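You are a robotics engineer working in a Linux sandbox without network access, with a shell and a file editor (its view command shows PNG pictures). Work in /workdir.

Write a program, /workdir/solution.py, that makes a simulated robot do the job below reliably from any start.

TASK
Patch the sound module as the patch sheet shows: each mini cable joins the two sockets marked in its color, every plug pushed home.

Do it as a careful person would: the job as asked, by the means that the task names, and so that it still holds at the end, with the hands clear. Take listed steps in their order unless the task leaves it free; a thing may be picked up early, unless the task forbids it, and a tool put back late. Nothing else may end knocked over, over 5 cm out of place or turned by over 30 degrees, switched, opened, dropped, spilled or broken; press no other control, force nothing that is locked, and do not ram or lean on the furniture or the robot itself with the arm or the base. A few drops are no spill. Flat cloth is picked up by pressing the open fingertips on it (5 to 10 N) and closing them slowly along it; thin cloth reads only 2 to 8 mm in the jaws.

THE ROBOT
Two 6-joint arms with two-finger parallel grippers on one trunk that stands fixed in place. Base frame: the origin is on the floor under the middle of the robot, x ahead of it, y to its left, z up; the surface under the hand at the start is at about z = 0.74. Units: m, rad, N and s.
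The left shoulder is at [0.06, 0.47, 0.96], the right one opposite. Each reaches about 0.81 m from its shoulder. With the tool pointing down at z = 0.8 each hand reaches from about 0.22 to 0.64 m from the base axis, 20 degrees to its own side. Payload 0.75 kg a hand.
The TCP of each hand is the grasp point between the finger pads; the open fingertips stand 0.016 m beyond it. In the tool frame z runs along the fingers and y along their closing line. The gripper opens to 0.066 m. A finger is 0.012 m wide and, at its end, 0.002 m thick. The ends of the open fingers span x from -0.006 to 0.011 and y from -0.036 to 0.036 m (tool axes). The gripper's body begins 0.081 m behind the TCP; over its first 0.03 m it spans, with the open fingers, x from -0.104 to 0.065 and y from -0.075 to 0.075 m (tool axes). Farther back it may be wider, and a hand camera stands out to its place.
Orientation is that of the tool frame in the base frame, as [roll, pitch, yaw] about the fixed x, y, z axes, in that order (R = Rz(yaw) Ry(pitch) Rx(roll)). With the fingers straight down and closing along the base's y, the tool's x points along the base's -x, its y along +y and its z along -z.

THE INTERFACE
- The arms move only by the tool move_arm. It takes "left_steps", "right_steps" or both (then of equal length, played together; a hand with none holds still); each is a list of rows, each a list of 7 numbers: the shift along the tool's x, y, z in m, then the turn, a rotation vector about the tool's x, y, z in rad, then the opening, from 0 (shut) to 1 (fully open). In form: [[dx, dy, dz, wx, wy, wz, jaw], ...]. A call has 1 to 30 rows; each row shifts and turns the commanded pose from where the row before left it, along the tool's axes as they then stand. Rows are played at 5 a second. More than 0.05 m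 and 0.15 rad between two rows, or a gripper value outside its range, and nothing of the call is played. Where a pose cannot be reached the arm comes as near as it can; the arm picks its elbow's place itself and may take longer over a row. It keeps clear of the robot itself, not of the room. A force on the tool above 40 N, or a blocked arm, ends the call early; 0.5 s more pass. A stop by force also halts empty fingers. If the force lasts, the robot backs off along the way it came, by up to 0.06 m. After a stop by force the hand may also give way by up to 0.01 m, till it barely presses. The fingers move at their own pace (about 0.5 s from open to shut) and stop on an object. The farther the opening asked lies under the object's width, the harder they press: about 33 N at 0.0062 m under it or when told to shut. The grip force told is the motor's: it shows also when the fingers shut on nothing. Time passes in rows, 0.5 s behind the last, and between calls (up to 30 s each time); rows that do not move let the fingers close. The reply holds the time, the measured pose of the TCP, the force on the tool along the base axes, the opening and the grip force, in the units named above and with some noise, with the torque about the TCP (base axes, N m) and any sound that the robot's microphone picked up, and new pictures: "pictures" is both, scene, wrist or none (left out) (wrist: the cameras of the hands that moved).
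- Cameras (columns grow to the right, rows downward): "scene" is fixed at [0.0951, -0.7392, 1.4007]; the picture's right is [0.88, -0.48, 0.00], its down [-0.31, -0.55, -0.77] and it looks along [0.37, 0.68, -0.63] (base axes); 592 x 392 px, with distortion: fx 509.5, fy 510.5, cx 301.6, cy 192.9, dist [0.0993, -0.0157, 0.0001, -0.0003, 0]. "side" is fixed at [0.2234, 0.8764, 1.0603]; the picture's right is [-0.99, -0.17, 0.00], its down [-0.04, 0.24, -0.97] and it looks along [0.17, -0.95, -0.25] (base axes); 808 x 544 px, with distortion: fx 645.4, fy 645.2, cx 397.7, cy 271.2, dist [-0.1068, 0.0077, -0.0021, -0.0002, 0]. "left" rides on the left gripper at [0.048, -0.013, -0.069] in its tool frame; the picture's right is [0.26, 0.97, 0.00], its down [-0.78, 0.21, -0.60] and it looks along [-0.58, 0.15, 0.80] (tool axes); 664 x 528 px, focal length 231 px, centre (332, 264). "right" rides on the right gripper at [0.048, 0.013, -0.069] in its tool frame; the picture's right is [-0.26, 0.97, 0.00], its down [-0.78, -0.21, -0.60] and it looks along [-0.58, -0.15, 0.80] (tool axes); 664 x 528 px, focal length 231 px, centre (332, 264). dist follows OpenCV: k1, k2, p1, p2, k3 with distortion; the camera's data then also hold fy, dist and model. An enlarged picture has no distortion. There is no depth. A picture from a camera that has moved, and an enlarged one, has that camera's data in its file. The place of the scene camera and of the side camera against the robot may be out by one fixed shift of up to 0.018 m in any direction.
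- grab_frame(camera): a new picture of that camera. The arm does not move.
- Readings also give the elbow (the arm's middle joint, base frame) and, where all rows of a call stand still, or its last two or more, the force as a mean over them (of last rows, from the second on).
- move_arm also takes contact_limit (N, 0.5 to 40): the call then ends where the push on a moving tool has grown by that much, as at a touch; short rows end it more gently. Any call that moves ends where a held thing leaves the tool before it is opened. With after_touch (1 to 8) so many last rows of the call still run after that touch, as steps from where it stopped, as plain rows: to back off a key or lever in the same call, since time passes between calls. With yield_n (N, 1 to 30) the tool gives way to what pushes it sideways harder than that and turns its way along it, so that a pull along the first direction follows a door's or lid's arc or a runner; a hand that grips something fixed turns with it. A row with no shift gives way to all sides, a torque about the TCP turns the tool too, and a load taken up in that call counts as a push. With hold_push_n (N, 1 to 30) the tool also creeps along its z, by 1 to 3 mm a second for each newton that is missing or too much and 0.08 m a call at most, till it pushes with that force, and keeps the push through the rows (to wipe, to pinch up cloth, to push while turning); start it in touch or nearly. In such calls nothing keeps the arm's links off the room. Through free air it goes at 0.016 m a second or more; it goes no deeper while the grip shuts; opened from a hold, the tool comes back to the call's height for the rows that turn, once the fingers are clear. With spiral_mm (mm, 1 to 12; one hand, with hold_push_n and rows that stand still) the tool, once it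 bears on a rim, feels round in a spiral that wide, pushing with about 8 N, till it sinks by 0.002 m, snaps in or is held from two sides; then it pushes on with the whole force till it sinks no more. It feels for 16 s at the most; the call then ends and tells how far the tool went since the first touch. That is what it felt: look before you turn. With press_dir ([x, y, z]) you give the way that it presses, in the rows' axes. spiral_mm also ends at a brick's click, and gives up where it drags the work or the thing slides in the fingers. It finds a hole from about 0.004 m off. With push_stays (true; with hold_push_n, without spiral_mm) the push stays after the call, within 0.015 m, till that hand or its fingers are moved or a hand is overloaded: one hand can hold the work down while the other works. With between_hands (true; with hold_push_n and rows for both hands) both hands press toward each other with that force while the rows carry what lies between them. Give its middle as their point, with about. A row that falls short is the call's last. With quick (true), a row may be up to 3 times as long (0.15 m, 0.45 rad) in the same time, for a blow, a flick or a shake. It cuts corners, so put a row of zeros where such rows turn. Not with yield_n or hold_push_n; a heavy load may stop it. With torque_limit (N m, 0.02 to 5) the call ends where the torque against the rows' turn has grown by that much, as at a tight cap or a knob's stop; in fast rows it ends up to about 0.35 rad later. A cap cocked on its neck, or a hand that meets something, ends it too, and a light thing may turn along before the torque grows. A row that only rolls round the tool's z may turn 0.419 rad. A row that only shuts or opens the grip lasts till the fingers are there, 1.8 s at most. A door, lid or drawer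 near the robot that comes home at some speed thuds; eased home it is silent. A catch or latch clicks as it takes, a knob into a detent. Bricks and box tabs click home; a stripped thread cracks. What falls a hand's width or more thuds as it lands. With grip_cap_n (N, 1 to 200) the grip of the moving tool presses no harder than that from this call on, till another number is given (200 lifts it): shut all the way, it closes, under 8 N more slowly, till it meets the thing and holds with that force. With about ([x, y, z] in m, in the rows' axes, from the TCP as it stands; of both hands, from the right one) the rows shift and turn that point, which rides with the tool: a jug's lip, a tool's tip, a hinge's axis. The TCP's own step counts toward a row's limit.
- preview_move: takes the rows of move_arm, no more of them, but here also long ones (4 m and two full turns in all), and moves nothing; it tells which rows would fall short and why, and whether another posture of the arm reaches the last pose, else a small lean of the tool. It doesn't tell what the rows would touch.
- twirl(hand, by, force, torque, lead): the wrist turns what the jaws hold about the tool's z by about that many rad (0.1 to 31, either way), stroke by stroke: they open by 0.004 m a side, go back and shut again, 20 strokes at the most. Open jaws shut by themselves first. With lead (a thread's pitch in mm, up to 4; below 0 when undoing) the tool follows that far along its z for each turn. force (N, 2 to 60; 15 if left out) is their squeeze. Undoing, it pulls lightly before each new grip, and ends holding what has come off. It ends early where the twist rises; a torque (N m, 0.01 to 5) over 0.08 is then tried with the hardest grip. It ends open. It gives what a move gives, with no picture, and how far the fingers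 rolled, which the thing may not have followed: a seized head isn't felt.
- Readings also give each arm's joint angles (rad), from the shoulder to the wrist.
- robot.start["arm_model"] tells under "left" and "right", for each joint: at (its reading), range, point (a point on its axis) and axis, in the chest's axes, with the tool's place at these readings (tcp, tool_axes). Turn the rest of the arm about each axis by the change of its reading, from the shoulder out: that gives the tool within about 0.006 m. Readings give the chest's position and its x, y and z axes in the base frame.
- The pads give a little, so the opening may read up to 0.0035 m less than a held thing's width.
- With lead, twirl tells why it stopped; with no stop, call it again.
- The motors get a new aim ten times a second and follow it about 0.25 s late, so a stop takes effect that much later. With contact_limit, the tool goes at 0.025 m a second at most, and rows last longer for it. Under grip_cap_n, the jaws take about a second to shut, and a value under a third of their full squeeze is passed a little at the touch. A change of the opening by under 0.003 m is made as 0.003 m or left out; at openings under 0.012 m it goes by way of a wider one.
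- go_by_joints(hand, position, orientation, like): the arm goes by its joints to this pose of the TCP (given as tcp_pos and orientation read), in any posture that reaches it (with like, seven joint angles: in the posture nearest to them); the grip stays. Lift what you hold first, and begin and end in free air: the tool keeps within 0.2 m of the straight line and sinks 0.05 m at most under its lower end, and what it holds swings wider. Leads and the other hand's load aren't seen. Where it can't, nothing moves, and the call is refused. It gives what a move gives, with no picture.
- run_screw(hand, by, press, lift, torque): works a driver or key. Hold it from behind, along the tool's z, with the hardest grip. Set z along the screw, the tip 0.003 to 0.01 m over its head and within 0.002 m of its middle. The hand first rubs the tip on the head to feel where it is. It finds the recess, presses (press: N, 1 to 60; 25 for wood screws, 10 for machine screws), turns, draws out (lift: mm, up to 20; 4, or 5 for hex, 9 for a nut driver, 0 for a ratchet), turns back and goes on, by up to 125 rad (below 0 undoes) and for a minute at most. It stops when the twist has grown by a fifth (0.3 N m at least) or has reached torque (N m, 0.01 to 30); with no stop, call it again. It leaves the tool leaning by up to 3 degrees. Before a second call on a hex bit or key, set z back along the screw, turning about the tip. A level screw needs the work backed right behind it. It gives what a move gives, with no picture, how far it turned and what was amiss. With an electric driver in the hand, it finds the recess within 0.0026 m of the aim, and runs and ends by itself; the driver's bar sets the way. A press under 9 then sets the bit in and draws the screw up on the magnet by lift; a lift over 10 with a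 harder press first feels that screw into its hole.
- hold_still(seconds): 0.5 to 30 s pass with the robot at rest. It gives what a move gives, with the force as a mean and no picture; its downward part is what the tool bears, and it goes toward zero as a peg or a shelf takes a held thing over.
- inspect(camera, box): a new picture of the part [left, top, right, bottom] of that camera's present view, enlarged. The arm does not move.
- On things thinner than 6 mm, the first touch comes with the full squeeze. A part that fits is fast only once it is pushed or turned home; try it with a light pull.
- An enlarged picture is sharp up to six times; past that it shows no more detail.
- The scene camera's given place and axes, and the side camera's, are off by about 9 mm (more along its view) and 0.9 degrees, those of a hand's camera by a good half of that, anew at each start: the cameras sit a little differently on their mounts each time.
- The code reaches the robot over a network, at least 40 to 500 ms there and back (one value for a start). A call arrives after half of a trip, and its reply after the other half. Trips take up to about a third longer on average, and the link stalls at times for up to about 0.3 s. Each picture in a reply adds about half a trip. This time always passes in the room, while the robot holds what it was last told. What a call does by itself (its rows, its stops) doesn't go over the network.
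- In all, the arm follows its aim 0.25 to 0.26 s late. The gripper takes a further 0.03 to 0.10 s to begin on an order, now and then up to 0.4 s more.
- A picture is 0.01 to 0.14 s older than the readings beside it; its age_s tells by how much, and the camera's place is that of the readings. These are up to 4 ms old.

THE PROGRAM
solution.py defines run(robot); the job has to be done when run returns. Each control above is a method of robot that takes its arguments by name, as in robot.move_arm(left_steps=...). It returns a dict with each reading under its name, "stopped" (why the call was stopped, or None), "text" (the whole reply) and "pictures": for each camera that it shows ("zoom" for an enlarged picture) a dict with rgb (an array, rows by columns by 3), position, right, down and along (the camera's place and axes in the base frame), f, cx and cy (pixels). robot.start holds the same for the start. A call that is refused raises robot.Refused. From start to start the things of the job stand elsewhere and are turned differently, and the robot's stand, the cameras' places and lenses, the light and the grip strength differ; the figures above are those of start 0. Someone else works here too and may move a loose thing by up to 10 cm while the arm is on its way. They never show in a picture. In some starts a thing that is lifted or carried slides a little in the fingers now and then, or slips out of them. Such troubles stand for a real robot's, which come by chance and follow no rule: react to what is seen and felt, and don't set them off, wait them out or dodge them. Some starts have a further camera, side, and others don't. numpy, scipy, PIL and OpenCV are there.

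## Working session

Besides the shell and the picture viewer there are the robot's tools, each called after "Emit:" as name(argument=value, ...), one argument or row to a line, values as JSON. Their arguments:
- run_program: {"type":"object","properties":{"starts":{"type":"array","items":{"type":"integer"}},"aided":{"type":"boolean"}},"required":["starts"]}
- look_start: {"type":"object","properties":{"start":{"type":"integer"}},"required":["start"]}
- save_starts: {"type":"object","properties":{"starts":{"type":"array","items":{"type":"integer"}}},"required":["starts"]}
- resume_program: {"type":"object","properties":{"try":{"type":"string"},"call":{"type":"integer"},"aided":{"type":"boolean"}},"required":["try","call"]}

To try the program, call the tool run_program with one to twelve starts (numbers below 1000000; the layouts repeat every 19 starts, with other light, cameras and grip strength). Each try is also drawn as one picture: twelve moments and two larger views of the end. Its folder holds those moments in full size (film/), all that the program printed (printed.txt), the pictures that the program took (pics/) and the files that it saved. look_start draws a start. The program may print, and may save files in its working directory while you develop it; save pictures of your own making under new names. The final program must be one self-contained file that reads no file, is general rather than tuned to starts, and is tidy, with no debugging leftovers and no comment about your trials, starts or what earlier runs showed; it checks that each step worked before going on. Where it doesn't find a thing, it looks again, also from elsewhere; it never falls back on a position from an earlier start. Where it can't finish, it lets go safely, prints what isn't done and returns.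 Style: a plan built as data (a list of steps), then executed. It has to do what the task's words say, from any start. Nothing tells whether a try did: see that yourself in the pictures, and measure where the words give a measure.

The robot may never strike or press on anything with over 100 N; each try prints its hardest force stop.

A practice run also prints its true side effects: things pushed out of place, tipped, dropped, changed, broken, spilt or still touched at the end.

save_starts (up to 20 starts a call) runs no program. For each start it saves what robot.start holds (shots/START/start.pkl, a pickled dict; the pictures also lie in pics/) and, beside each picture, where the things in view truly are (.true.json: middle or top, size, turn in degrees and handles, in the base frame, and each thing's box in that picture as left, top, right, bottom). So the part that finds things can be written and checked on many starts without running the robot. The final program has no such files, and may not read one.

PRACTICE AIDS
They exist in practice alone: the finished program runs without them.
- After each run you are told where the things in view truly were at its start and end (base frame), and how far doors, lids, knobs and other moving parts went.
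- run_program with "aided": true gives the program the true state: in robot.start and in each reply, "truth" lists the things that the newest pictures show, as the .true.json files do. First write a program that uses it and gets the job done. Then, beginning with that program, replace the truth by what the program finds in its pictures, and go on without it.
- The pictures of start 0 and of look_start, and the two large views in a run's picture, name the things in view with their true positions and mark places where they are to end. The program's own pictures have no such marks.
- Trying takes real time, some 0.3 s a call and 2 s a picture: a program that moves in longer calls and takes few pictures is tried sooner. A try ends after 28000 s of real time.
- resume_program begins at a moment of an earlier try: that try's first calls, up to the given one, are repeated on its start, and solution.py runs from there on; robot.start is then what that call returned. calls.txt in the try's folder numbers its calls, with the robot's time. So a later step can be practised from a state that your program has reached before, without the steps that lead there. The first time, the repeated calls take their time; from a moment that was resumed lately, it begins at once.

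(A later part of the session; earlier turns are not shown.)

```bash
cd /workdir; cat src/c_picture.py src/e_plug.py src/f_world.py src/g_rig.py
```

```text
# ------------------------------------------------------------------ pictures

# Colours as (log red/green, log blue/green).
COLOURS = {"green": (-0.29, -0.42), "yellow": (0.28, -1.12), "red": (1.0, -0.26),
           "purple": (0.38, 0.35), "blue": (-0.15, 0.19), "orange": (0.7, -0.9)}
BACKGROUND = [(0.04, -0.05), (0.12, -0.22), (0.26, -0.48), (0.38, -0.62), (0.47, -0.5), (0.3, -0.25), (0, -0.25)]


def sample(image, pixels):
    """The image's values at pixel positions of any array shape."""
    shape = pixels.shape[:-1]
    grid = np.clip(pixels, -1e4, 1e4).astype(np.float32).reshape(-1, shape[-1], 2)
    values = cv2.remap(image, grid[..., 0], grid[..., 1], cv2.INTER_LINEAR, borderMode=cv2.BORDER_REPLICATE)
    return values.reshape(shape + image.shape[2:])


def blur(image, sigma):
    return cv2.GaussianBlur(image.astype(np.float32), (0, 0), sigma)


def peaks(scores, offsets):
    """For each row of scores: the offset of its peak, between samples, and the peak's height."""
    k = np.clip(scores.argmax(1), 1, len(offsets) - 2)
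    before, top, after = (scores[np.arange(len(k)), k + i] for i in (-1, 0, 1))
    part = np.clip(0.5 * (before - after) / np.minimum(before - 2 * top + after, -1e-9), -1, 1)
    return offsets[k] + part * (offsets[1] - offsets[0]), top


def colour_tables():
    """For each colour, a table from chroma (50 cells a unit, 0 in the middle) to likeness, 0 to 1."""
    chroma = np.stack(np.meshgrid(*[np.arange(-100, 101) / 50] * 2), -1)[:, :, None]
    gaps = {name: length(chroma - np.outer((0.8, 1, 1.2), colour)).min(2) for name, colour in COLOURS.items()}
    background = length(chroma - BACKGROUND).min(2)
    rivals = {name: np.min([background] + [gaps[other] for other in gaps if other != name], 0) for name in gaps}
    return {name: np.clip(0.5 + 1.1 * (rivals[name] - gaps[name]) / (rivals[name] + gaps[name]), 0, 1).astype(np.float32)
            for name in gaps}


COLOUR_TABLES = colour_tables()


class Picture:
    """A hand camera's picture, with its pinhole model and its pose in the base frame."""

    def __init__(self, data):
        self.rgb, self.focus = data["rgb"], data["f"]
        self.centre = np.array([data["cx"], data["cy"]]) - 0.5
        self.size = np.array(self.rgb.shape[1::-1])
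        axes = Rotation.from_matrix(np.transpose([data["right"], data["down"], data["along"]]))
        self.pose = frame(axes.as_matrix(), data["position"])
        self.smooth = blur(self.rgb, 0.8) + 12
        self.level = 0.5 * (self.smooth.min(2) + self.smooth.mean(2))
        self.hidden = np.zeros(self.level.shape, np.uint8)

    def pixel(self, points):
        return points[..., :2] / np.maximum(points[..., 2:], 1e-4) * self.focus + self.centre

    def ray(self, pixels):
        slope = (pixels - self.centre) / self.focus
        return unit(np.concatenate([slope, np.ones_like(slope[..., :1])], -1))

    def slope(self, points, across):
        """How far points move across the picture, in given directions, per metre of their shift."""
        depth = points[:, 2:]
        return np.c_[across, -(across * points[:, :2]).sum(1, keepdims=True) / depth] * self.focus / depth

    def shows(self, pixels, border=1):
        return ((pixels >= border) & (pixels <= self.size - 1 - border)).all(-1)

    def hide(self, corners):
        """Mark what lies behind the hull of these points as hidden."""
        cv2.fillConvexPoly(self.hidden, cv2.convexHull(self.pixel(corners).round().astype(np.int32)), 1)

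    def clear(self, pixels):
        return sample(self.hidden, pixels) == 0

    def likeness(self, colour):
        """How much each pixel looks like this colour, from 0 to 1."""
        chroma = np.log(self.smooth[..., ::2] / self.smooth[..., 1:2])
        return sample(COLOUR_TABLES[colour], 100 + 50 * chroma)


# --------------------------------------------------------------------- plugs
# A plug's frame has its origin at the pin's tip and its z along the pin, away from the cable.

PIN, BARREL_END, PLUG_END = 0.014, 0.040, 0.050
PIN_RADIUS, BARREL_RADIUS = 0.00175, 0.0055
PLUG_MIDDLE = 0.027


def plug_frame(point, axis, back=0.0):
    """The frame of a plug whose axis passes through point, so far back from its tip."""
    return frame(aligning(Z, axis), point + back * axis)


def on_axis(plug, back):
    return plug[:3, 3] - np.multiply.outer(back, plug[:3, 2])


def plug_radius(back):
    return np.interp(back, (0, 0.0025, PIN, PIN + 1e-6, BARREL_END, BARREL_END + 1e-6, PLUG_END, PLUG_END + 1e-6),
                     (0.001, PIN_RADIUS, PIN_RADIUS, BARREL_RADIUS, BARREL_RADIUS, 0.0045, 0.0028, PIN_RADIUS))


SIDE_BACKS = np.r_[np.linspace(0.0152, 0.0388, 12), np.linspace(0.0415, 0.0488, 4), np.linspace(0.0035, 0.011, 4)]
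RIM_ANGLES = np.array([-60, -50, -40, -30, 30, 40, 50, 60]) * DEG
ON_PIN = np.r_[np.tile(SIDE_BACKS < PIN, 2), np.zeros(len(RIM_ANGLES), bool)]
ON_RIM = np.arange(len(ON_PIN)) >= 2 * len(SIDE_BACKS)


def plug_outline(plug, inner=False):
    """Points of a plug's silhouette, seen from the origin, and their outward directions.

    They lie on both sides and on the front rim; inner asks for the rim's near arc, which
    lies inside the silhouette when the front face shows.
    """
    tip, axis = plug[:3, 3], plug[:3, 2]
    side = unit(np.cross(axis, tip))
    near = np.cross(axis, side)
    radius = plug_radius(SIDE_BACKS)[:, None]
    lean = radius / abs(tip @ near)
    points = [on_axis(plug, SIDE_BACKS) + radius * (sign * side * np.sqrt(1 - lean.clip(0, 1) ** 2) + lean * near)
              for sign in (-1, 1)]
    rim = on_axis(plug, PIN)
    bulge = near if inner or rim @ axis > 0 else -near
    points.append(rim + BARREL_RADIUS * (np.outer(np.sin(RIM_ANGLES), side) + np.outer(np.cos(RIM_ANGLES), bulge)))
    return np.vstack(points), np.repeat([-side, side, axis], [len(part) for part in points], 0)


def nudged(plug, step):
    """The plug shifted by step[:3] and turned about its middle by step[3:]."""
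    return plug_frame(on_axis(plug, PLUG_MIDDLE) + step[:3], unit(plug[:3, 2] + plug[:3, :2] @ step[3:]), PLUG_MIDDLE)


def fit_plug(picture, likeness, plug, plane, slack):
    """Fit a plug's silhouette to the picture: its frame in the camera and the share that matches.

    The plug is expected in the plane z = 0 of the given frame, within slack (metres, radians).
    """
    offsets, steps = np.linspace(-1, 1, 33), np.diag([1e-5] * 3 + [1e-3] * 2)
    for reach in (0.005, 0.003, 0.0015, 0.001, 0.0008):
        points, ways = plug_outline(plug)
        if not points[:, 2].min() > 0.03:
            return plug, 0
        seen, scale = picture.pixel(points), picture.focus / points[:, 2].mean()
        outward = unit(picture.pixel(points + 1e-4 * ways) - seen)[:, None]
        span, step = max(reach * scale, 2.5), max(reach * scale / 16, 0.7)
        lines = np.array([picture.pixel(plug_outline(plug, True)[0]), seen])[:, :, None] + outward * span * offsets[:, None]
        inner, outer = (sample(picture.smooth, lines + sign * step * outward) for sign in (-1, 1))
        contrast = np.sqrt(length(inner - outer) / length(inner).mean(2, keepdims=True)).mean(0)
        inner, outer = (sample(likeness, line + sign * (step + 1.8) * outward) for line, sign in zip(lines, (-1, 1)))
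        gate = np.where(ON_PIN[:, None], 0.5 * (reach < 0.002), np.clip(inner - 0.7 * outer, 0, 0.7) / 0.7)
        offset, strength = peaks(contrast * gate * (1 - 0.3 * offsets ** 2), offsets)
        shown = picture.shows(seen, 3) & picture.clear(seen)
        found, sharp = seen + outward[:, 0] * (offset * span)[:, None], shown & (strength > 0.08)
        noise = 0.25 + 0.00004 * scale

        def misses(plug):
            across = ((picture.pixel(plug_outline(plug)[0]) - found) * outward[:, 0]).sum(1)
            height = (on_axis(plug, PLUG_MIDDLE) - plane[:3, 3]) @ plane[:3, 2]
            return np.r_[across / noise, height / slack[0], plug[:3, 2] @ plane[:3, 2] / slack[1]]

        for narrowing in (1, 0.5, 0.25, 0.15):
            miss = misses(plug)
            slopes = np.transpose([(misses(nudged(plug, step)) - miss) / step.max() for step in steps])
            width = max(1.5, 0.6 * span * narrowing / noise)
            weight = np.r_[sharp * np.where(ON_PIN, 0.15, 0.3) / (1 + (miss[:-2] / width) ** 2) ** 2, 1, 1]
            pull = slopes.T * weight * (1 if reach < 0.002 else np.r_[np.full(len(sharp), width ** -2), 1, 1])
            plug = nudged(plug, -np.linalg.solve(pull @ slopes + np.diag([1e4] * 3 + [10] * 2), pull @ miss))
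    hits = sharp & (abs(misses(plug)[:-2]) < 3)
    fit_plug.last = found, hits, shown  # DEV
    if (hits & ON_RIM).sum() < 3 or (hits & ~ON_PIN).sum() < 14:
        return plug, 0
    return plug, hits[~ON_PIN].sum() / shown[~ON_PIN].sum()


@functools.cache
def plug_template(angle, cell):
    """Weights that reward a plug's colour on its body and punish it around; centred on its middle."""
    half = int(0.034 / cell) + 1
    x, y = (np.indices((6 * half + 3,) * 2) - (3 * half + 1)) * cell / 3
    back = PLUG_MIDDLE - x * np.cos(angle) - y * np.sin(angle)
    aside = abs(y * np.cos(angle) - x * np.sin(angle))
    body = (back > PIN) & (back < 0.058) & (aside < plug_radius(back))
    around = (back > 0.005) & (back < 0.058) & (aside < 0.0095) & ((back < PIN - 0.001) | (aside > plug_radius(back) + 0.001))
    weights = (body / body.sum() - around / around.sum()).astype(np.float32)
    return 9 * cv2.resize(weights, (2 * half + 1,) * 2, interpolation=cv2.INTER_AREA)


def spot_plugs(picture, likeness, plane, spread, swing, scales):
    """Rough frames of plug-shaped patches in a plane, the likeliest first.

    They lie within spread of the plane's origin and point within swing of its x.
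    """
    cell = 0.0014
    axis = np.arange(-spread - 0.035, spread + 0.035, cell)
    x, y = np.meshgrid(axis, axis, indexing="ij")
    points = carry(plane, np.stack([x, y, 0 * x], -1))
    pixels = picture.pixel(points)
    soft = blur(likeness, max(0.3, 0.4 * cell * picture.focus / length(plane[:3, 3])))
    flat = sample(soft, pixels) * picture.shows(pixels) * (np.hypot(x, y) < spread + 0.035)
    rows, columns = np.nonzero(blur(flat, 2) > 0.55)
    if not len(rows):
        return []
    window = np.s_[max(0, rows.min() - 25):rows.max() + 25, max(0, columns.min() - 25):columns.max() + 25]
    flat, points = flat[window], points[window]
    angles = np.arange(-swing, swing + 0.01, 12 * DEG)
    kinds = list(itertools.product(angles, scales))
    scores = np.array([cv2.filter2D(flat, -1, plug_template(angle, cell / scale)) for angle, scale in kinds])
    best = scores.max(0)
    tops = np.argwhere((best == cv2.dilate(best, np.ones((13, 13)))) & (best > 0.33))
    plugs = []
    for i, j in tops[np.argsort(-best[tuple(tops.T)])[:4]]:
        angle, scale = kinds[scores[:, i, j].argmax()]
        plugs.append(plug_frame(points[i, j] / scale, plane[:3, :3] @ about(Z, angle)[:, 0], PLUG_MIDDLE))
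    return plugs



# ------------------------------------------------------------------ obstacles

class World:
    """What is known of the room: boxes for the arms to keep clear of."""

    def __init__(self):
        self.panel = self.sheet = None
        self.wiring = {}  # for each colour, the two sockets that it is to join
        self.seated = {}  # for each socket that has a plug, its colour

    def place_panel(self, sightings):
        turn = np.mean([rotation_vector(panel)[2] for panel in sightings])
        self.panel = frame(about(Z, turn), [*np.mean(sightings, 0)[:2, 3], PANEL_Z])

    def socket(self, socket):
        return carry(self.panel, PANEL.dot(socket))

    def plug_box(self, socket):
        return frame(self.panel[:3, :3], self.socket(socket) + 0.024 * Z), (0.005, 0.005, 0.024)

    def boxes(self, but=None):
        """Poses and half sizes: the table, the robot's deck and bases, the module, its plugs and the sheet."""
        boxes = [(shift((0.7, 0, TABLE_Z - 0.1)), (0.6, 1.5, 0.1)), (shift((0, 0, 0.735)), (0.17, 0.65, 0.1))]
        boxes += [(shift((0.06, 0.47 * side, 0.92)), (0.08, 0.08, 0.09)) for side in (-1, 1)]
        if self.panel is not None:
            boxes += [(self.panel @ shift((-0.009, 0, -0.025)), (0.092, 0.166, 0.025)),
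                      (self.panel @ shift((0.052, 0.048, 0.009)), (0.011, 0.083, 0.009))]
            boxes += [self.plug_box(socket) for socket in self.seated if socket != but]
        if self.sheet is not None:
            half = (SHEET_TOP - SHEET_FOOT) / 2
            boxes.append((self.sheet @ shift((SHEET_FOOT + half, 0, -0.1)), (half, SHEET_SIDE, 0.1)))
        return boxes

    def gaps(self, arm, joints, opening=None, boxes=None):
        """For each posture, the arm's gap to each box (last axis); negative where they overlap."""
        centres, radii = arm.spheres(joints, opening)
        gaps = []
        for pose, half in boxes or self.boxes():
            beyond = abs((centres - pose[:3, 3]) @ pose[:3, :3]) - half
            gaps.append((length(beyond.clip(0)) + beyond.max(-1).clip(None, 0) - radii).min(-1))
        return np.stack(gaps, -1)


def crowding(gaps, room):
    """A cost that grows as gaps fall below room, and steeply where things overlap."""
    return (1 - gaps / room).clip(0) ** 2 + 300 * (-0.003 - gaps).clip(0)


def gap_between(arms, postures):
    """The least gap between the two arms, for each pair of postures."""
    (a, a_radii), (b, b_radii) = (arm.spheres(joints) for arm, joints in zip(arms, postures))
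    return (length(a[..., :, None, :] - b[..., None, :, :]) - a_radii[:, None] - b_radii).min((-1, -2))


def shortfall(gaps, wanted):
    """How far gaps along a way fall below what is wanted, or below what its two ends have."""
    return max(0, (np.minimum(wanted, np.minimum(gaps[0], gaps[-1])) - gaps).max())


# ------------------------------------------------------------ moving, looking

ROW_SHIFT, ROW_TURN, CALL_ROWS = 0.047, 0.142, 30
CABLE_REACH = 0.225
DETOURS = sorted(itertools.product((0, 0.03, 0.07, 0.12, -0.04), (0, 0.04, 0.08, 0.13)), key=length)


class Rig:
    """Both arms: straight moves, routes around obstacles, pushes, grips and pictures."""

    def __init__(self, robot, world):
        self.robot, self.world = robot, world
        self.arms = [Arm(name, robot.start) for name in HANDS]
        self.dropped = {}
        self.chance, self.whim = np.random.default_rng(0), 0.0  # after trouble, choices vary a little

    def other(self, arm):
        return self.arms[arm is self.arms[0]]

    def read(self, reply):
        for arm in self.arms:
            arm.read(reply)
        return reply

    def check_grips(self):
        lost = [arm for arm in self.arms if arm.grip and arm.opening < 0.004]
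        for arm in lost:
            colour, arm.grip = arm.grip.colour, None
            self.dropped[colour] = arm.pose[:3, 3]
        if lost:
            raise Trouble(f"the {colour} cable slipped out of the {lost[0].name} hand")

    def command(self, aims, free=False, **options):
        """One call of move_arm through joint commands for some arms; returns its reply. Free moves touch nothing."""
        before = {arm: arm.joints for arm in aims}
        rows = {arm.name + "_steps": [[*row, arm.jaw] for row in arm.steps(aim).tolist()] for arm, aim in aims.items()}
        reply = self.read(self.robot.move_arm(**rows, **options))
        for arm, aim in aims.items():
            arm.lead = np.zeros(6) if reply["stopped"] else aim[-1] - arm.joints
            if free and not reply["stopped"]:
                arm.follow(before[arm], aim)
        return reply

    def play(self, tracks, pace=0.85, eased=False, **options):
        """Play joint tracks of equal length, one for each moving arm.

        pace is the share of full speed. An eased move starts and ends softly, so that cables swing little.
        With a contact limit, tells whether a touch ended the move.
        """
        aims = {arm: arm.aims(track) for arm, track in tracks.items()}
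        steps = np.array([arm.steps(aim) for arm, aim in aims.items()])
        sizes = np.maximum(length(steps[..., :3]) / ROW_SHIFT, length(steps[..., 3:]) / ROW_TURN).max(0)
        way = np.r_[0, np.cumsum(sizes + 1e-9)]
        rows = way[-1] / pace * (np.pi / 2 if eased else 1)
        calls = int(rows / CALL_ROWS) + 1
        shares = np.linspace(0, 1, int(rows / calls) + 2)
        for done in range(calls):
            marks = way[-1] * (done + (np.sin(shares * np.pi / 2) ** 2 if eased else shares)) / calls
            reply = self.command({arm: np.transpose([np.interp(marks, way, joint) for joint in aim.T])
                                  for arm, aim in aims.items()}, free=True, **options)
            astray = max(abs(arm.lead).max() for arm in aims)
            for arm in aims:
                arm.lead = arm.lead.clip(-arm.play(arm.joints), arm.play(arm.joints))
            self.check_grips()
            if reply["stopped"] and "contact_limit" in options:
                return True
            if reply["stopped"] or astray > 0.1:
                raise Trouble(f"a move ended early ({reply['stopped'] or 'it fell short'})")
        return False

    def track(self, arm, poses):
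        """Joints through poses that begin near the present one."""
        joints, margin = arm.solve(poses)
        if margin.min() < -0.12 or abs(np.diff([arm.joints, *joints], axis=0)).max() > 0.6:
            raise Trouble(f"the {arm.name} hand cannot go straight there")
        return joints

    def straight(self, arm, pose, pace=0.6, **options):
        """Move the tool along a straight line."""
        return self.play({arm: self.track(arm, blend(arm.pose, pose, np.linspace(0, 1, 13)[1:]))}, pace, **options)

    def nudge(self, arm, turns, free=True):
        """Turn the shoulder or the wrist a little, slowing down toward the end; the other joints relax."""
        shares = (0.3, 0.6, 0.82, 0.94, 1) if turns[1] else (0.6, 1)
        start, goal = arm.aims([arm.joints + turns])
        goal = np.where(SHOULDER + WRIST, goal, arm.joints)
        if self.command({arm: start + np.outer((0, *shares), goal - start)}, free)["stopped"]:
            raise Trouble(f"the {arm.name} hand has met something")
        self.check_grips()

    def press(self, arm, poses, forces):
        """Go through poses, one a row, with the joints wound up to push straight down with these forces."""
        aims = arm.aims(self.track(arm, poses)) + np.outer([0, *forces], arm.give(-Z))
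        reply = self.command({arm: aims})
        self.check_grips()
        return reply

    def tether(self, places):
        """The length spanned by a cable that is held at both ends, for the hands at these places."""
        ends = [place for arm, place in zip(self.arms, places) if arm.grip]
        held = [arm.grip.colour for arm in self.arms if arm.grip]
        ends += [self.world.socket(socket) + 0.02 * Z for socket, colour in self.world.seated.items() if colour in held]
        return length(ends[0] - ends[1]) if len(ends) == 2 else np.zeros(len(places[0]))

    def way(self, arm, goal, detour, floor):
        """The way to joint angles, bowed up and inward by a detour: joints, places, and its lack of room."""
        parts = np.linspace(0, 1, 25)
        joints = arm.joints + np.outer(parts, goal - arm.joints)
        poses = arm.links(joints)[0]
        if any(detour):
            bow = np.sin(np.pi * parts)[:, None] ** 0.7
            poses = shift(bow * (detour[0] * Z + detour[1] * level(arm.shoulder - poses[:, :3, 3]))) @ poses
            joints, margin = arm.solve(poses)
            if margin.min() < min(0, margin[0]) - 0.02 or abs(np.diff(joints, axis=0)).max() > 0.45:
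                return joints, poses[:, :3, 3], np.inf
        lack = shortfall(self.world.gaps(arm, joints), 0.035) + shortfall(poses[:, 2, 3] - floor, 0)
        return joints, poses[:, :3, 3], lack

    def ways(self, goals, floor):
        """The joint tracks to goals with the least detours that leave room, and their lack of room."""
        way = functools.cache(lambda arm, detour: self.way(arm, goals.get(arm, arm.joints), detour, floor))
        choices = itertools.product(*(DETOURS if arm in goals else DETOURS[:1] for arm in self.arms))
        least, best = np.inf, None
        for detours in sorted(choices, key=lambda detours: length(detours).sum()):
            tracks, places, lacks = zip(*map(way, self.arms, detours))
            lack = sum(lacks) + shortfall(CABLE_REACH - self.tether(places), 0)
            if lack < least:
                lack += shortfall(gap_between(self.arms, tracks), 0.04)
            if lack < least:
                least, best = lack, tracks
            if least < 0.003:
                break
        return {arm: track[1:] for arm, track in zip(self.arms, best) if arm in goals}, least

    def route(self, goals, floor=0.0):
        """Move arms to joint goals, clear of things and above a floor; together, or else one after the other."""
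        tracks, lack = self.ways(goals, floor)
        if lack > 0.015 and len(goals) == 2:
            for first in self.arms:
                postures = [goals[arm] if arm is first else arm.joints for arm in self.arms]
                places = [arm.links(joints)[0][None, :3, 3] for arm, joints in zip(self.arms, postures)]
                early, early_lack = self.ways({first: goals[first]}, floor)
                if early_lack < 0.01 and gap_between(self.arms, postures) > 0.04 and self.tether(places) < CABLE_REACH + 0.02:
                    self.play(early, eased=bool(first.grip))
                    tracks, lack = self.ways(goals, floor)
                    break
        if lack > 0.035:
            raise Trouble("there is no clear way for the hands")
        self.play(tracks, eased=any(arm.grip for arm in goals))

    def cheapest(self, arm, poses, costs, what, room=0.03, further=lambda joints: 0):
        """The joints of the reachable pose that costs least, obstacles and further costs included."""
        joints, margin = arm.solve(poses)
        costs = costs + cramp(margin) + self.whim * self.chance.normal(size=len(margin))
        best = np.argsort(costs)[:150]
        costs = costs[best] + 2 * crowding(self.world.gaps(arm, joints[best]), room).sum(-1) + further(joints[best])
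        if costs.min() == np.inf:
            raise Trouble(f"the {arm.name} hand cannot reach {what}")
        return joints[best[costs.argmin()]]

    def wait(self, seconds):
        self.read(self.robot.hold_still(seconds=seconds))
        self.check_grips()

    def set_jaw(self, arm, opening, **options):
        """Open or shut the fingers where the hand stands."""
        arm.jaw = opening / FULL_OPENING
        self.command({arm: np.array([arm.joints + arm.lead] * 2)}, **options)

    def look(self, arm, target=None, size=0.0):
        """A picture from the hand, enlarged to about size metres around a target; fingers marked as hidden."""
        if target is None:
            picture = Picture(self.robot.grab_frame(camera=arm.name)["pictures"][arm.name])
        else:
            point, lens = carry(inverse(arm.pose @ arm.mount), target), arm.lens
            half = lens.size / 2 * min(1, size * lens.focus / max(point[2], 0.05) / lens.size[1])
            middle = np.clip(lens.pixel(point), half, lens.size - half)
            box = np.r_[middle - half, middle + half].round().astype(int).tolist()
            picture = Picture(self.robot.inspect(camera=arm.name, box=box)["pictures"]["zoom"])
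            for sign in [-arm.side] if arm.grip else [-1, 1]:
                picture.hide(carry(inverse(arm.mount), finger_corners(arm.opening, sign)))
        picture.pose = arm.pose @ arm.mount
        return picture


def cramp(margin):
    """A cost for postures near the joints' limits; infinite beyond them."""
    return np.where(margin > 0, (1 - margin / 0.25).clip(0) ** 2, np.inf)
```

```bash
cd /workdir; cat src/h_survey.py src/i_hold.py
```

```text
# ------------------------------------------------------------- finding things

def levelled(camera, board, slope=0.0):
    """A board's pose in the base frame, with the tilt error of the camera's pose taken out."""
    seen = camera @ board
    up = seen[:3, :3] @ (np.sin(slope), 0, np.cos(slope))
    return shift(camera[:3, 3]) @ frame(aligning(up, Z)) @ shift(-camera[:3, 3]) @ seen


def plugs_in(picture, colour, plane, spread, swing, scales, slack):
    """Plugs of a colour in a picture, as frames in the base frame; plane is where to expect them."""
    likeness, plane = picture.likeness(colour), inverse(picture.pose) @ plane
    fits = [fit_plug(picture, likeness, plug, plane, slack)
            for plug in spot_plugs(picture, likeness, plane, spread, swing, scales)]
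    return [picture.pose @ plug for plug, share in sorted(fits, key=lambda fit: -fit[1])
            if share > 0.58 and abs(carry(inverse(plane), on_axis(plug, PLUG_MIDDLE))[2]) < 0.06 + slack[0] / 3]


class Survey:
    """Finds the module, the sheet and the loose cables with the hands' cameras."""

    def __init__(self, rig):
        self.rig, self.world, self.arms = rig, rig.world, rig.arms
        self.lying = {}

    def view(self, arm, target, distance, pitch=0.0):
        """Joints that point the hand at a target from a distance, near the wished pitch."""
        turns, tilts, rolls, ways = combinations(np.arange(-90, 91, 15) * DEG, np.arange(-15, 46, 7.5) * DEG,
                                                 np.arange(-90, 91, 30) * DEG, distance * np.array([1, 1.2, 1.45]))
        poses = frame(attitude(turns, pitch + tilts, rolls), target) @ shift(np.outer(-ways, Z) - 0.02 * X)
        wished = attitude(0, pitch)
        costs = 3 * length(poses[:, :3, 2] - wished[:, 2]) + length(poses[:, :3, 0] - wished[:, 0]) + 2 * ways / distance
        return self.rig.cheapest(arm, poses, costs, "a view", room=0.06)

    def find_module(self):
        """Find the panel from above, and see where each camera sits on its hand."""
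        guess, panels, unseen = shift((0.43, 0, PANEL_Z)), [], list(self.arms)
        for pitch, x in ((8, 0.32), (-5, 0.3), (25, 0.34), (15, 0.26)):
            self.rig.route({arm: arm.solve(frame(attitude(0, pitch * DEG), (x, 0.13 * arm.side, 1.1)))[0]
                            for arm in self.arms})
            for arm in self.arms:
                picture = self.rig.look(arm)
                mount = find_mount(picture, arm.mount, arm.opening) if arm in unseen else None
                if mount is not None:
                    arm.mount = mount
                    unseen.remove(arm)
                camera = arm.pose @ arm.mount
                panel = PANEL.find(picture, inverse(camera) @ guess, 0.17)
                if panel is not None:
                    panels.append(levelled(camera, panel))
            if len(panels) >= 2 and not unseen:
                break
        if unseen or not panels or np.ptp(panels, axis=0)[:3, 3].max() > 0.06:
            raise Trouble("the module was not seen clearly")
        self.world.place_panel(panels)

    def read_sheet(self):
        """Find the sheet behind the module and read which sockets each colour joins."""
        guess = frame(about(Y, -SHEET_SLOPE), self.world.panel[:3, 3] + (0.22, 0, 0.135))
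        self.world.sheet = guess @ shift(0.04 * Z)
        for arm in sorted(self.arms, key=lambda arm: -arm.side * guess[1, 3]) * 2:
            other = self.rig.other(arm)
            self.rig.route({arm: self.view(arm, guess[:3, 3], 0.36, 60 * DEG), other: other.home})
            picture = self.rig.look(arm, guess[:3, 3] - 0.02 * Z, 0.46)
            sheet = SHEET.find(picture, inverse(picture.pose) @ guess, 0.13)
            if sheet is None:
                continue
            guess = levelled(picture.pose, sheet, SHEET_SLOPE)
            guess[2, 3] = TABLE_Z - SHEET_FOOT * np.sin(SHEET_SLOPE)
            self.world.sheet = guess
            discs = picture.pixel(carry(sheet, SHEET.dots[:, None] + 0.004 * about(Z, np.arange(6))[..., 0]))
            if not (picture.shows(discs) & picture.clear(discs)).all():
                continue
            shares = {colour: sample(picture.likeness(colour), discs).mean(1) for colour in COLOURS}
            wiring = {colour: [socket for socket, part in zip(SOCKETS, share) if part > 0.6]
                      for colour, share in shares.items() if share.max() > 0.6}
            if wiring and all(len(sockets) == 2 for sockets in wiring.values()):
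                self.world.wiring = wiring
                return
        raise Trouble("the patch sheet could not be read")

    def places(self):
        """Places to search: beside the module first, then all around it and on it."""
        return [carry(self.world.panel, (x, y, TABLE_Z - PANEL_Z))
                for x, y in ((-0.05, 0.3), (-0.05, -0.3), (-0.15, 0.2), (-0.15, -0.2), (-0.15, 0), (0.08, 0.27),
                             (0.08, -0.27), (-0.14, 0.42), (-0.14, -0.42), (0.03, 0.45), (0.03, -0.45), (0, 0.08), (0, -0.08))]

    def note_plugs(self, picture, colour, place, spread, scales):
        """The plugs of a colour that lie around a place; remembers where they are."""
        plane = shift([*place[:2], TABLE_Z + 0.008])
        plugs = plugs_in(picture, colour, plane, spread, np.pi, scales, (0.015, 0.15))[:2]
        if plugs:
            self.lying[colour] = np.mean([on_axis(plug, PLUG_MIDDLE) for plug in plugs], 0)
        return plugs

    def find_cables(self):
        """Look at the table on both sides of the module and note where the plugs lie."""
        places = dict(zip(self.arms, self.places()))
        self.rig.route({arm: self.view(arm, place, 0.3, 5 * DEG) for arm, place in places.items()})
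        for arm, place in places.items():
            picture = self.rig.look(arm, place, 0.46)
            for colour in self.world.wiring:
                self.note_plugs(picture, colour, place, 0.24, (1,))

    def search(self, colour):
        """Look for a cable where it fell or last lay, then all around; yields pictures and the plugs in them."""
        known = [self.rig.dropped.pop(colour, None), self.lying.get(colour)]
        for place in [place for place in known if place is not None] + self.places():
            place = np.array([*place[:2], TABLE_Z])
            arm = min(self.arms, key=lambda arm: length(place - arm.shoulder))
            other = self.rig.other(arm)
            over_module = (abs(carry(inverse(self.world.panel), place)[:2]) < (0.13, 0.19)).all()
            arm.jaw = other.jaw = 1.0
            self.rig.route({arm: self.view(arm, place, 0.22 if over_module else 0.15), other: other.home})
            picture = self.rig.look(arm, place, 0.26)
            plugs = self.note_plugs(picture, colour, place, 0.16, (1, 1.2))
            if plugs:
                yield picture, plugs


# ------------------------------------------------------------- holding plugs

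class Hold:
    """A way to hold a plug.

    angle is that between the fingers and the pin, which leans toward the camera; the fingers
    meet the axis so far back from the pin's tip, and so deep along their own length.
    """

    def __init__(self, angle, back, depth):
        self.angle, self.back = np.asarray(angle), back
        self.point = np.array([FINGER_MIDDLE, 0, FINGER_END - depth])

    def tool(self, plug, closing):
        """Tool poses that hold the plug so, once fingers that close along the given directions have squared it."""
        axis, angle = unit(plug[:3, 2] - (closing @ plug[:3, 2])[..., None] * closing), self.angle[..., None]
        z = axis * np.cos(angle) + np.cross(axis, closing) * np.sin(angle)
        axes = np.stack(np.broadcast_arrays(np.cross(closing, z), closing, z), -1)
        return frame(axes, on_axis(plug, self.back) - axes @ self.point)

    def plug(self):
        """The plug's frame in the tool frame."""
        return plug_frame(self.point, about(Y, self.angle)[:, 2], self.back)


# Holds for plugging in; the flatter ones reach farther.
INSERTS = [Hold(angle * DEG, 0.033, 0.011) for angle in (48, 52, 56)]
PICK_DEPTH, NARROW, ONE_PLUG = 0.0038, 0.024, (0.006, 0.0115)
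CABLE, HANGING_Z = 0.3, 1.0


class Grip:
    """What a hand holds: a cable's colour and the plug's frame in the tool frame."""

    def __init__(self, colour, plug):
        self.colour, self.plug, self.sightings = colour, plug, []

    def note(self, plug):
        """Take in one more sighting of the plug: the median of the last few counts."""
        self.sightings.append(on_axis(plug, np.array([0, BARREL_END])))
        tip, rear = np.median(self.sightings[-5:], 0)
        self.plug = plug_frame(tip, unit(tip - rear))

    def fit_to_insert(self):
        """Whether the plug sits deep in the fingers, by the rear of its barrel, at a usable angle."""
        place, axis = carry(inverse(self.plug), INSERTS[0].point), self.plug[:3, 2]
        return (length(place[:2]) < 0.007 and 0.024 < -place[2] < 0.043
                and 35 * DEG < np.arctan2(axis[0], axis[2]) < 64 * DEG and abs(axis[1]) < 0.35)


def upright(held, point, back, headings):
    """Tool poses, toward the headings, that have a held plug pin down through point, so far back from its tip."""
    axes = aligning(held[:3, 2], -Z)
    axes = about(Z, headings - np.arctan2(axes[1, 2], axes[0, 2])) @ axes
    return frame(axes, point - axes @ on_axis(held, back))


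def facing(plug):
    """A frame at the plug's middle with x along its pin and z toward the origin, as far as that goes."""
    middle, x = on_axis(plug, PLUG_MIDDLE), plug[:3, 2]
    y = unit(np.cross(x, middle))
    return frame(np.transpose([x, y, np.cross(x, y)]), middle)


def fit_grip(arm, picture):
    """Measure in a picture how the plug sits in the fingers; tells whether it was seen."""
    grip, tool, fits = arm.grip, inverse(arm.mount), []
    likeness, between = picture.likeness(grip.colour), tool @ frame(about(X, np.pi / 2))
    for slide in (0, -0.006, 0.006):
        fits.append(fit_plug(picture, likeness, tool @ grip.plug @ shift(slide * Z), between, (0.002, 0.2)))
        if fits[-1][1] > 0.72:
            break
    plug, share = max(fits, key=lambda fit: fit[1])
    g = arm.mount @ plug; print('   grip', round(share, 2), (carry(inverse(g), INSERTS[0].point) * 1e3).round(1), np.degrees(np.arctan2(g[:2, 2], g[2, 2])).round(1))  # DEV
    if share > 0.5:
        grip.note(arm.mount @ plug)
    return share > 0.5


class Handling:
    """Picks a cable up and passes its ends between the hands till both hold them fit to plug in."""

    def __init__(self, rig, survey):
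        self.rig, self.survey, self.world, self.arms = rig, survey, rig.world, rig.arms

    def sight(self, arm, colour, plug, spread=0.025):
        """The plug that is expected about there, as the hand sees it now. Looks again, and wider."""
        for spread in (spread, 0.06, 0.11):
            picture = self.rig.look(arm, on_axis(plug, PLUG_MIDDLE), 2 * spread + 0.06)
            plane = picture.pose @ facing(inverse(picture.pose) @ plug)
            swing, scales = (72 * DEG, (0.64, 0.8, 1, 1.25, 1.55)) if spread > 0.04 else (36 * DEG, (0.88, 1, 1.14))
            seen = plugs_in(picture, colour, plane, spread, swing, scales, (spread, 0.2))
            gaps = [length(on_axis(near, PLUG_MIDDLE) - plane[:3, 3]) for near in seen]
            if seen and min(gaps) < 1.3 * spread:
                return seen[np.argmin(gaps)]
            print('   not seen', spread)  # DEV
            self.rig.wait(1)
        raise Trouble(f"the {colour} plug is not where it was expected")

    def home_in(self, arm, colour, plug, hold, tolerance, free):
        """Bring the open fingers round a plug by sight.

        The hand follows the pitch of a plug that hangs free; otherwise it keeps its attitude and stops at a touch.
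        """
        touched = False
        for _ in range(9):
            plug = self.sight(arm, colour, plug)
            offset = carry(inverse(arm.pose), on_axis(plug, hold.back)) - hold.point
            pose = hold.tool(plug, arm.pose[:3, 1])
            turn = length(rotation_vector(inverse(arm.pose) @ pose)) if free else 0
            print('   home', (offset * 1e3).round(1), round(turn / DEG, 1), plug[:3, 2].round(2), touched, arm.force)  # DEV
            if touched and offset[2] < 0.009:
                offset[2] = 0
            if length(offset / tolerance) < 1 and turn < 7 * DEG:
                return
            if turn < 5 * DEG:
                pose = arm.pose @ shift(offset)
            if touched or offset[2] > 0.04 or abs(offset[1]) > arm.opening / 2 - 0.005:
                self.rig.straight(arm, retracted(pose, 0.022), pace=0.45)
                touched = False
            else:
                touched = self.rig.straight(arm, pose, pace=0.45, **({} if free else {"contact_limit": 12}))
        if length(offset / tolerance) > 1.8:
            raise Trouble(f"the {colour} plug does not keep still")

    def shut(self, arm, colour, hold, **options):
        self.rig.set_jaw(arm, 0, **options)
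        print('   shut', round(arm.opening, 4), arm.force)  # DEV
        if not ONE_PLUG[0] < arm.opening < ONE_PLUG[1]:
            raise Trouble(f"the {arm.name} hand did not get the {colour} plug alone")
        arm.grip = Grip(colour, hold.plug())

    def see_grip(self, arm):
        picture = self.rig.look(arm, carry(arm.pose, on_axis(arm.grip.plug, 0.022)), 0.06)
        return fit_grip(arm, picture)

    # ---- picking a cable off the table

    def pick_options(self, picture, plug):
        """For each hand its best way to pick a lying plug, as (cost, arm, plug, hold, pose)."""
        rolls, angles, backs = combinations(np.arange(-30, 31, 10) * DEG, np.arange(60, 121, 10) * DEG, (0.021, 0.027, 0.033))
        flat = plug_frame(on_axis(plug, PLUG_MIDDLE), level(plug[:3, 2]), PLUG_MIDDLE)
        across = np.cross(Z, flat[:3, 2])
        poses = Hold(angles, backs, PICK_DEPTH).tool(flat, about(flat[:3, 2], rolls) @ -across)
        along, aside = combinations(np.linspace(-0.008, 0.008, 13), np.r_[-0.016:-0.007:0.001, 0.0075:0.017:0.001])
        under_fingers = on_axis(plug, backs[:, None] + along) + np.outer(aside, across) - 0.003 * Z
        cables = np.max([picture.likeness(colour) for colour in COLOURS], 0)
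        clutter = (sample(cables, picture.pixel(carry(inverse(picture.pose), under_fingers))) > 0.6).mean(1)
        for arm in self.arms:
            joints, margin = arm.solve(poses)
            costs = (6 * rolls ** 2 + 3 * (angles - np.pi / 2) ** 2 + 30 * abs(backs - PLUG_MIDDLE) + 5 * np.tanh(8 * clutter)
                     + crowding(self.world.gaps(arm, joints, NARROW)[:, 1:], 0.025).sum(1)
                     + cramp(np.minimum(margin, arm.solve(retracted(poses, 0.07))[1])) + length(plug[:3, 3] - arm.shoulder)
                     + self.rig.whim * self.rig.chance.normal())
            best = costs.argmin()
            yield costs[best], arm, plug, Hold(angles[best], backs[best], PICK_DEPTH), poses[best]

    def pick(self, colour):
        """Find the cable, pick it up by one of its plugs and lift it till the other one hangs free."""
        for picture, plugs in self.survey.search(colour):
            options = [option for plug in plugs for option in self.pick_options(picture, plug)]
            cost, arm, plug, hold, pose = min(options, key=lambda option: option[0])
            print('   pick', [round(float(o[0]), 2) for o in options], arm.name, plug[:3, 3].round(3), np.degrees(hold.angle), hold.back)  # DEV
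            if cost < 14:
                break
        else:
            raise Trouble(f"no {colour} plug was found within reach")
        other = self.rig.other(arm)
        arm.jaw = NARROW / FULL_OPENING
        self.rig.route({arm: arm.solve(retracted(pose, 0.06))[0], other: other.home})
        self.home_in(arm, colour, plug, hold, (0.0055, 0.007, 0.0015), free=False)
        self.rig.set_jaw(arm, 0, grip_cap_n=14)
        if arm.opening > ONE_PLUG[1]:
            self.pass_over_neighbour(arm)
        self.rig.straight(arm, shift(0.01 * Z) @ arm.pose, pace=0.35)
        self.shut(arm, colour, hold, grip_cap_n=200)
        self.rig.straight(arm, shift(0.05 * Z) @ arm.pose, pace=0.35)
        self.lift(arm)

    def pass_over_neighbour(self, arm):
        """Another cable is caught beside the plug: narrow the fingers above it, so that they come down inside it."""
        low = arm.pose
        print('   neighbour', round(arm.opening, 4))  # DEV
        self.rig.set_jaw(arm, 0.018)
        for _ in range(4):
            if arm.pose[2, 3] < low[2, 3] + 0.0035:
                self.rig.straight(arm, shift(0.0055 * Z) @ low)
        self.rig.set_jaw(arm, 0.0115)
        self.rig.straight(arm, low, contact_limit=12)
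        self.rig.set_jaw(arm, 0)

    def lift(self, arm):
        """Raise the held end, as nearly straight up as the arm can, till the cable hangs clear."""
        outward = level(arm.pose[:3, 3] - arm.shoulder)
        pitches, reaches = combinations(np.arange(0, 91, 10) * DEG, np.arange(-0.15, 0.151, 0.03))
        poses = frame(about(np.cross(outward, Z), pitches) @ arm.pose[:3, :3],
                      (*arm.pose[:2, 3], HANGING_Z + 0.27) + np.outer(reaches, outward))
        self.rig.route({arm: self.rig.cheapest(arm, poses, pitches + 15 * abs(reaches), "up")})

    # ---- taking the hanging end

    def presenting(self, arm, hanging):
        """Joints that hold the cable's end so that its other plug hangs at a place."""
        turns, pitches, rolls = combinations(np.arange(-100, -19, 10) * DEG * arm.side, np.arange(40, 111, 10) * DEG,
                                             np.arange(-165, 166, 15) * DEG)
        axes = attitude(turns, pitches, rolls)
        leaving = axes @ -arm.grip.plug[:3, 2]
        cable_end = hanging + (CABLE + 0.01) * Z - 0.025 * leaving
        poses = frame(axes, cable_end - axes @ on_axis(arm.grip.plug, PLUG_END))
        costs = 1.5 * leaving[:, 2] + 4 * leaving[:, 2].clip(0) + abs(turns + 65 * DEG * arm.side) + 0.5 * abs(pitches - 70 * DEG)
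        return self.rig.cheapest(arm, poses, costs, "the middle", further=lambda joints: 0.5 * abs(joints - arm.joints).max(1))

    def letting_hang(self, arm, hanging):
        """Joints that hold the plug pin down at a place."""
        outward, turns = level(hanging - arm.shoulder), np.arange(-70, 71, 10) * DEG
        poses = upright(arm.grip.plug, hanging, PLUG_MIDDLE, np.arctan2(outward[1], outward[0]) + turns)
        costs = abs(turns) + 3 * cramp(arm.solve(shift(-0.06 * Z) @ np.array([poses, retracted(poses, 0.07)]))[1].min(0))
        return self.rig.cheapest(arm, poses, costs, "the middle", further=lambda joints: 0.3 * abs(joints - arm.joints).max(1))

    def approach(self, arm, plug, hold, above, distance, inertia):
        """Joints that stand a distance short of holding a plug that hangs from above, with the hand clear of its cable."""
        turns, leans = combinations(np.arange(-70, 71, 10) * DEG, np.arange(-30, 31, 10) * DEG)
        sideways = unit(np.cross(-plug[:3, 2], about(Z, turns) @ level(plug[:3, 3] - arm.shoulder)))
        poses = hold.tool(plug, np.cos(leans)[:, None] * sideways + np.outer(np.sin(leans), plug[:3, 2]))
        body = hand_spheres(arm.side, FULL_OPENING)[:BODY_SPHERES]
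        centres = body[:, :3] @ np.swapaxes(poses[:, :3, :3], 1, 2) + poses[:, None, :3, 3]
        gaps = (length(centres[:, :, None] - np.linspace(on_axis(plug, 0.065), above, 20)) - body[:, 3:]).min((1, 2))
        costs = (6 * (1 - gaps / 0.045).clip(0) ** 2 + 4 * leans ** 2 + 0.5 * turns ** 2
                 + 2 * cramp(arm.solve(poses)[1] / 1.3))
        j = self.rig.cheapest(arm, retracted(poses, distance), costs, "the hanging plug", further=lambda joints: inertia * abs(joints - arm.joints).max(1)); k = abs(arm.solve(retracted(poses, distance))[0] - j).sum(1).argmin(); print('   approach', round(turns[k] / DEG), round(leans[k] / DEG), round(gaps[k], 3), j.round(2), plug[:3, 3].round(3), plug[:3, 2].round(2)); return j  # DEV
        return self.rig.cheapest(arm, retracted(poses, distance), costs, "the hanging plug",
                                 further=lambda joints: inertia * abs(joints - arm.joints).max(1))

    def let_hang(self, taker, holder, place):
        """Bring the taker's end down and let it hang. A cable keeps its bends, so it is first drawn straight."""
        self.see_grip(taker)
        self.rig.straight(holder, shift(0.04 * Z) @ retracted(holder.pose, 0.03))
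        self.rig.route({holder: self.presenting(holder, place), taker: self.letting_hang(taker, place + 0.035 * Z)})
        top, bottom = (carry(arm.pose, on_axis(arm.grip.plug, PLUG_END)) for arm in (holder, taker))
        taker.grip = None
        # The light grip lets the plug slide before the cable is strained.
        self.rig.straight(taker, shift(top - (CABLE + 0.012) * Z - bottom) @ taker.pose, grip_cap_n=2, contact_limit=15)
        print('   stretched', (top - bottom).round(3), round(taker.opening, 4), taker.force, holder.force); self.rig.look(taker)  # DEV
        self.rig.set_jaw(taker, FULL_OPENING, grip_cap_n=200)
        self.rig.straight(taker, retracted(taker.pose, 0.07))
        return plug_frame(top - CABLE * Z, -Z, PLUG_END)

    def take_hanging(self, holds):
        """Let the cable hang from one hand, and take its free end with the other in its given hold."""
        taker, holder = sorted(self.arms, key=lambda arm: (bool(arm.grip), bool(arm.grip) and arm.grip.fit_to_insert()))
        colour, hold = holder.grip.colour, holds[taker]
        # Over the module, a cable that slips lands within reach.
        place = np.array([np.clip(self.world.panel[0, 3] - 0.07, 0.31, 0.44), 0.02 * holder.side, HANGING_Z])
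        plug, above = plug_frame(place, -Z, PLUG_MIDDLE), place + CABLE * Z
        if taker.grip:
            plug = self.let_hang(taker, holder, place)
        else:
            self.see_grip(holder)
            taker.jaw = 1.0
            self.rig.route({holder: self.presenting(holder, place), taker: self.approach(taker, plug, hold, above, 0.13, 0)},
                           floor=HANGING_Z + 0.22)
            self.rig.wait(1.5)
            try:
                plug = self.sight(taker, colour, plug, 0.07)
            except Trouble:
                # A curled cable hangs less far down.
                plug = shift(0.1 * Z) @ plug
                self.rig.route({taker: self.approach(taker, plug, hold, above, 0.13, 0.4)})
                plug = self.sight(taker, colour, plug, 0.07)
        self.rig.route({taker: self.approach(taker, plug, hold, above, 0.075, 0.4)})
        self.home_in(taker, colour, plug, hold, (0.003, 0.007, 0.0035), free=True)
        self.shut(taker, colour, hold)
        if not (self.see_grip(taker) and taker.grip.fit_to_insert()):
            raise Trouble(f"the {colour} plug sits badly in the {taker.name} hand")

    def lay_down(self):
        """Let go of a held cable, low over the table beside the module."""
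        for arm in sorted(self.arms, key=lambda arm: arm.pose[2, 3]):
            if arm.grip and not self.rig.other(arm).grip and arm.grip.colour not in self.world.seated.values():
                self.lift(arm)
                place = self.survey.places()[arm.side < 0]
                for distance in (0.3, 0.04):
                    self.rig.route({arm: self.survey.view(arm, place, distance)})
            if arm.grip:
                self.rig.dropped[arm.grip.colour], arm.grip = arm.pose[:3, 3], None
                self.rig.set_jaw(arm, NARROW)
                self.rig.straight(arm, retracted(arm.pose, 0.06))
```

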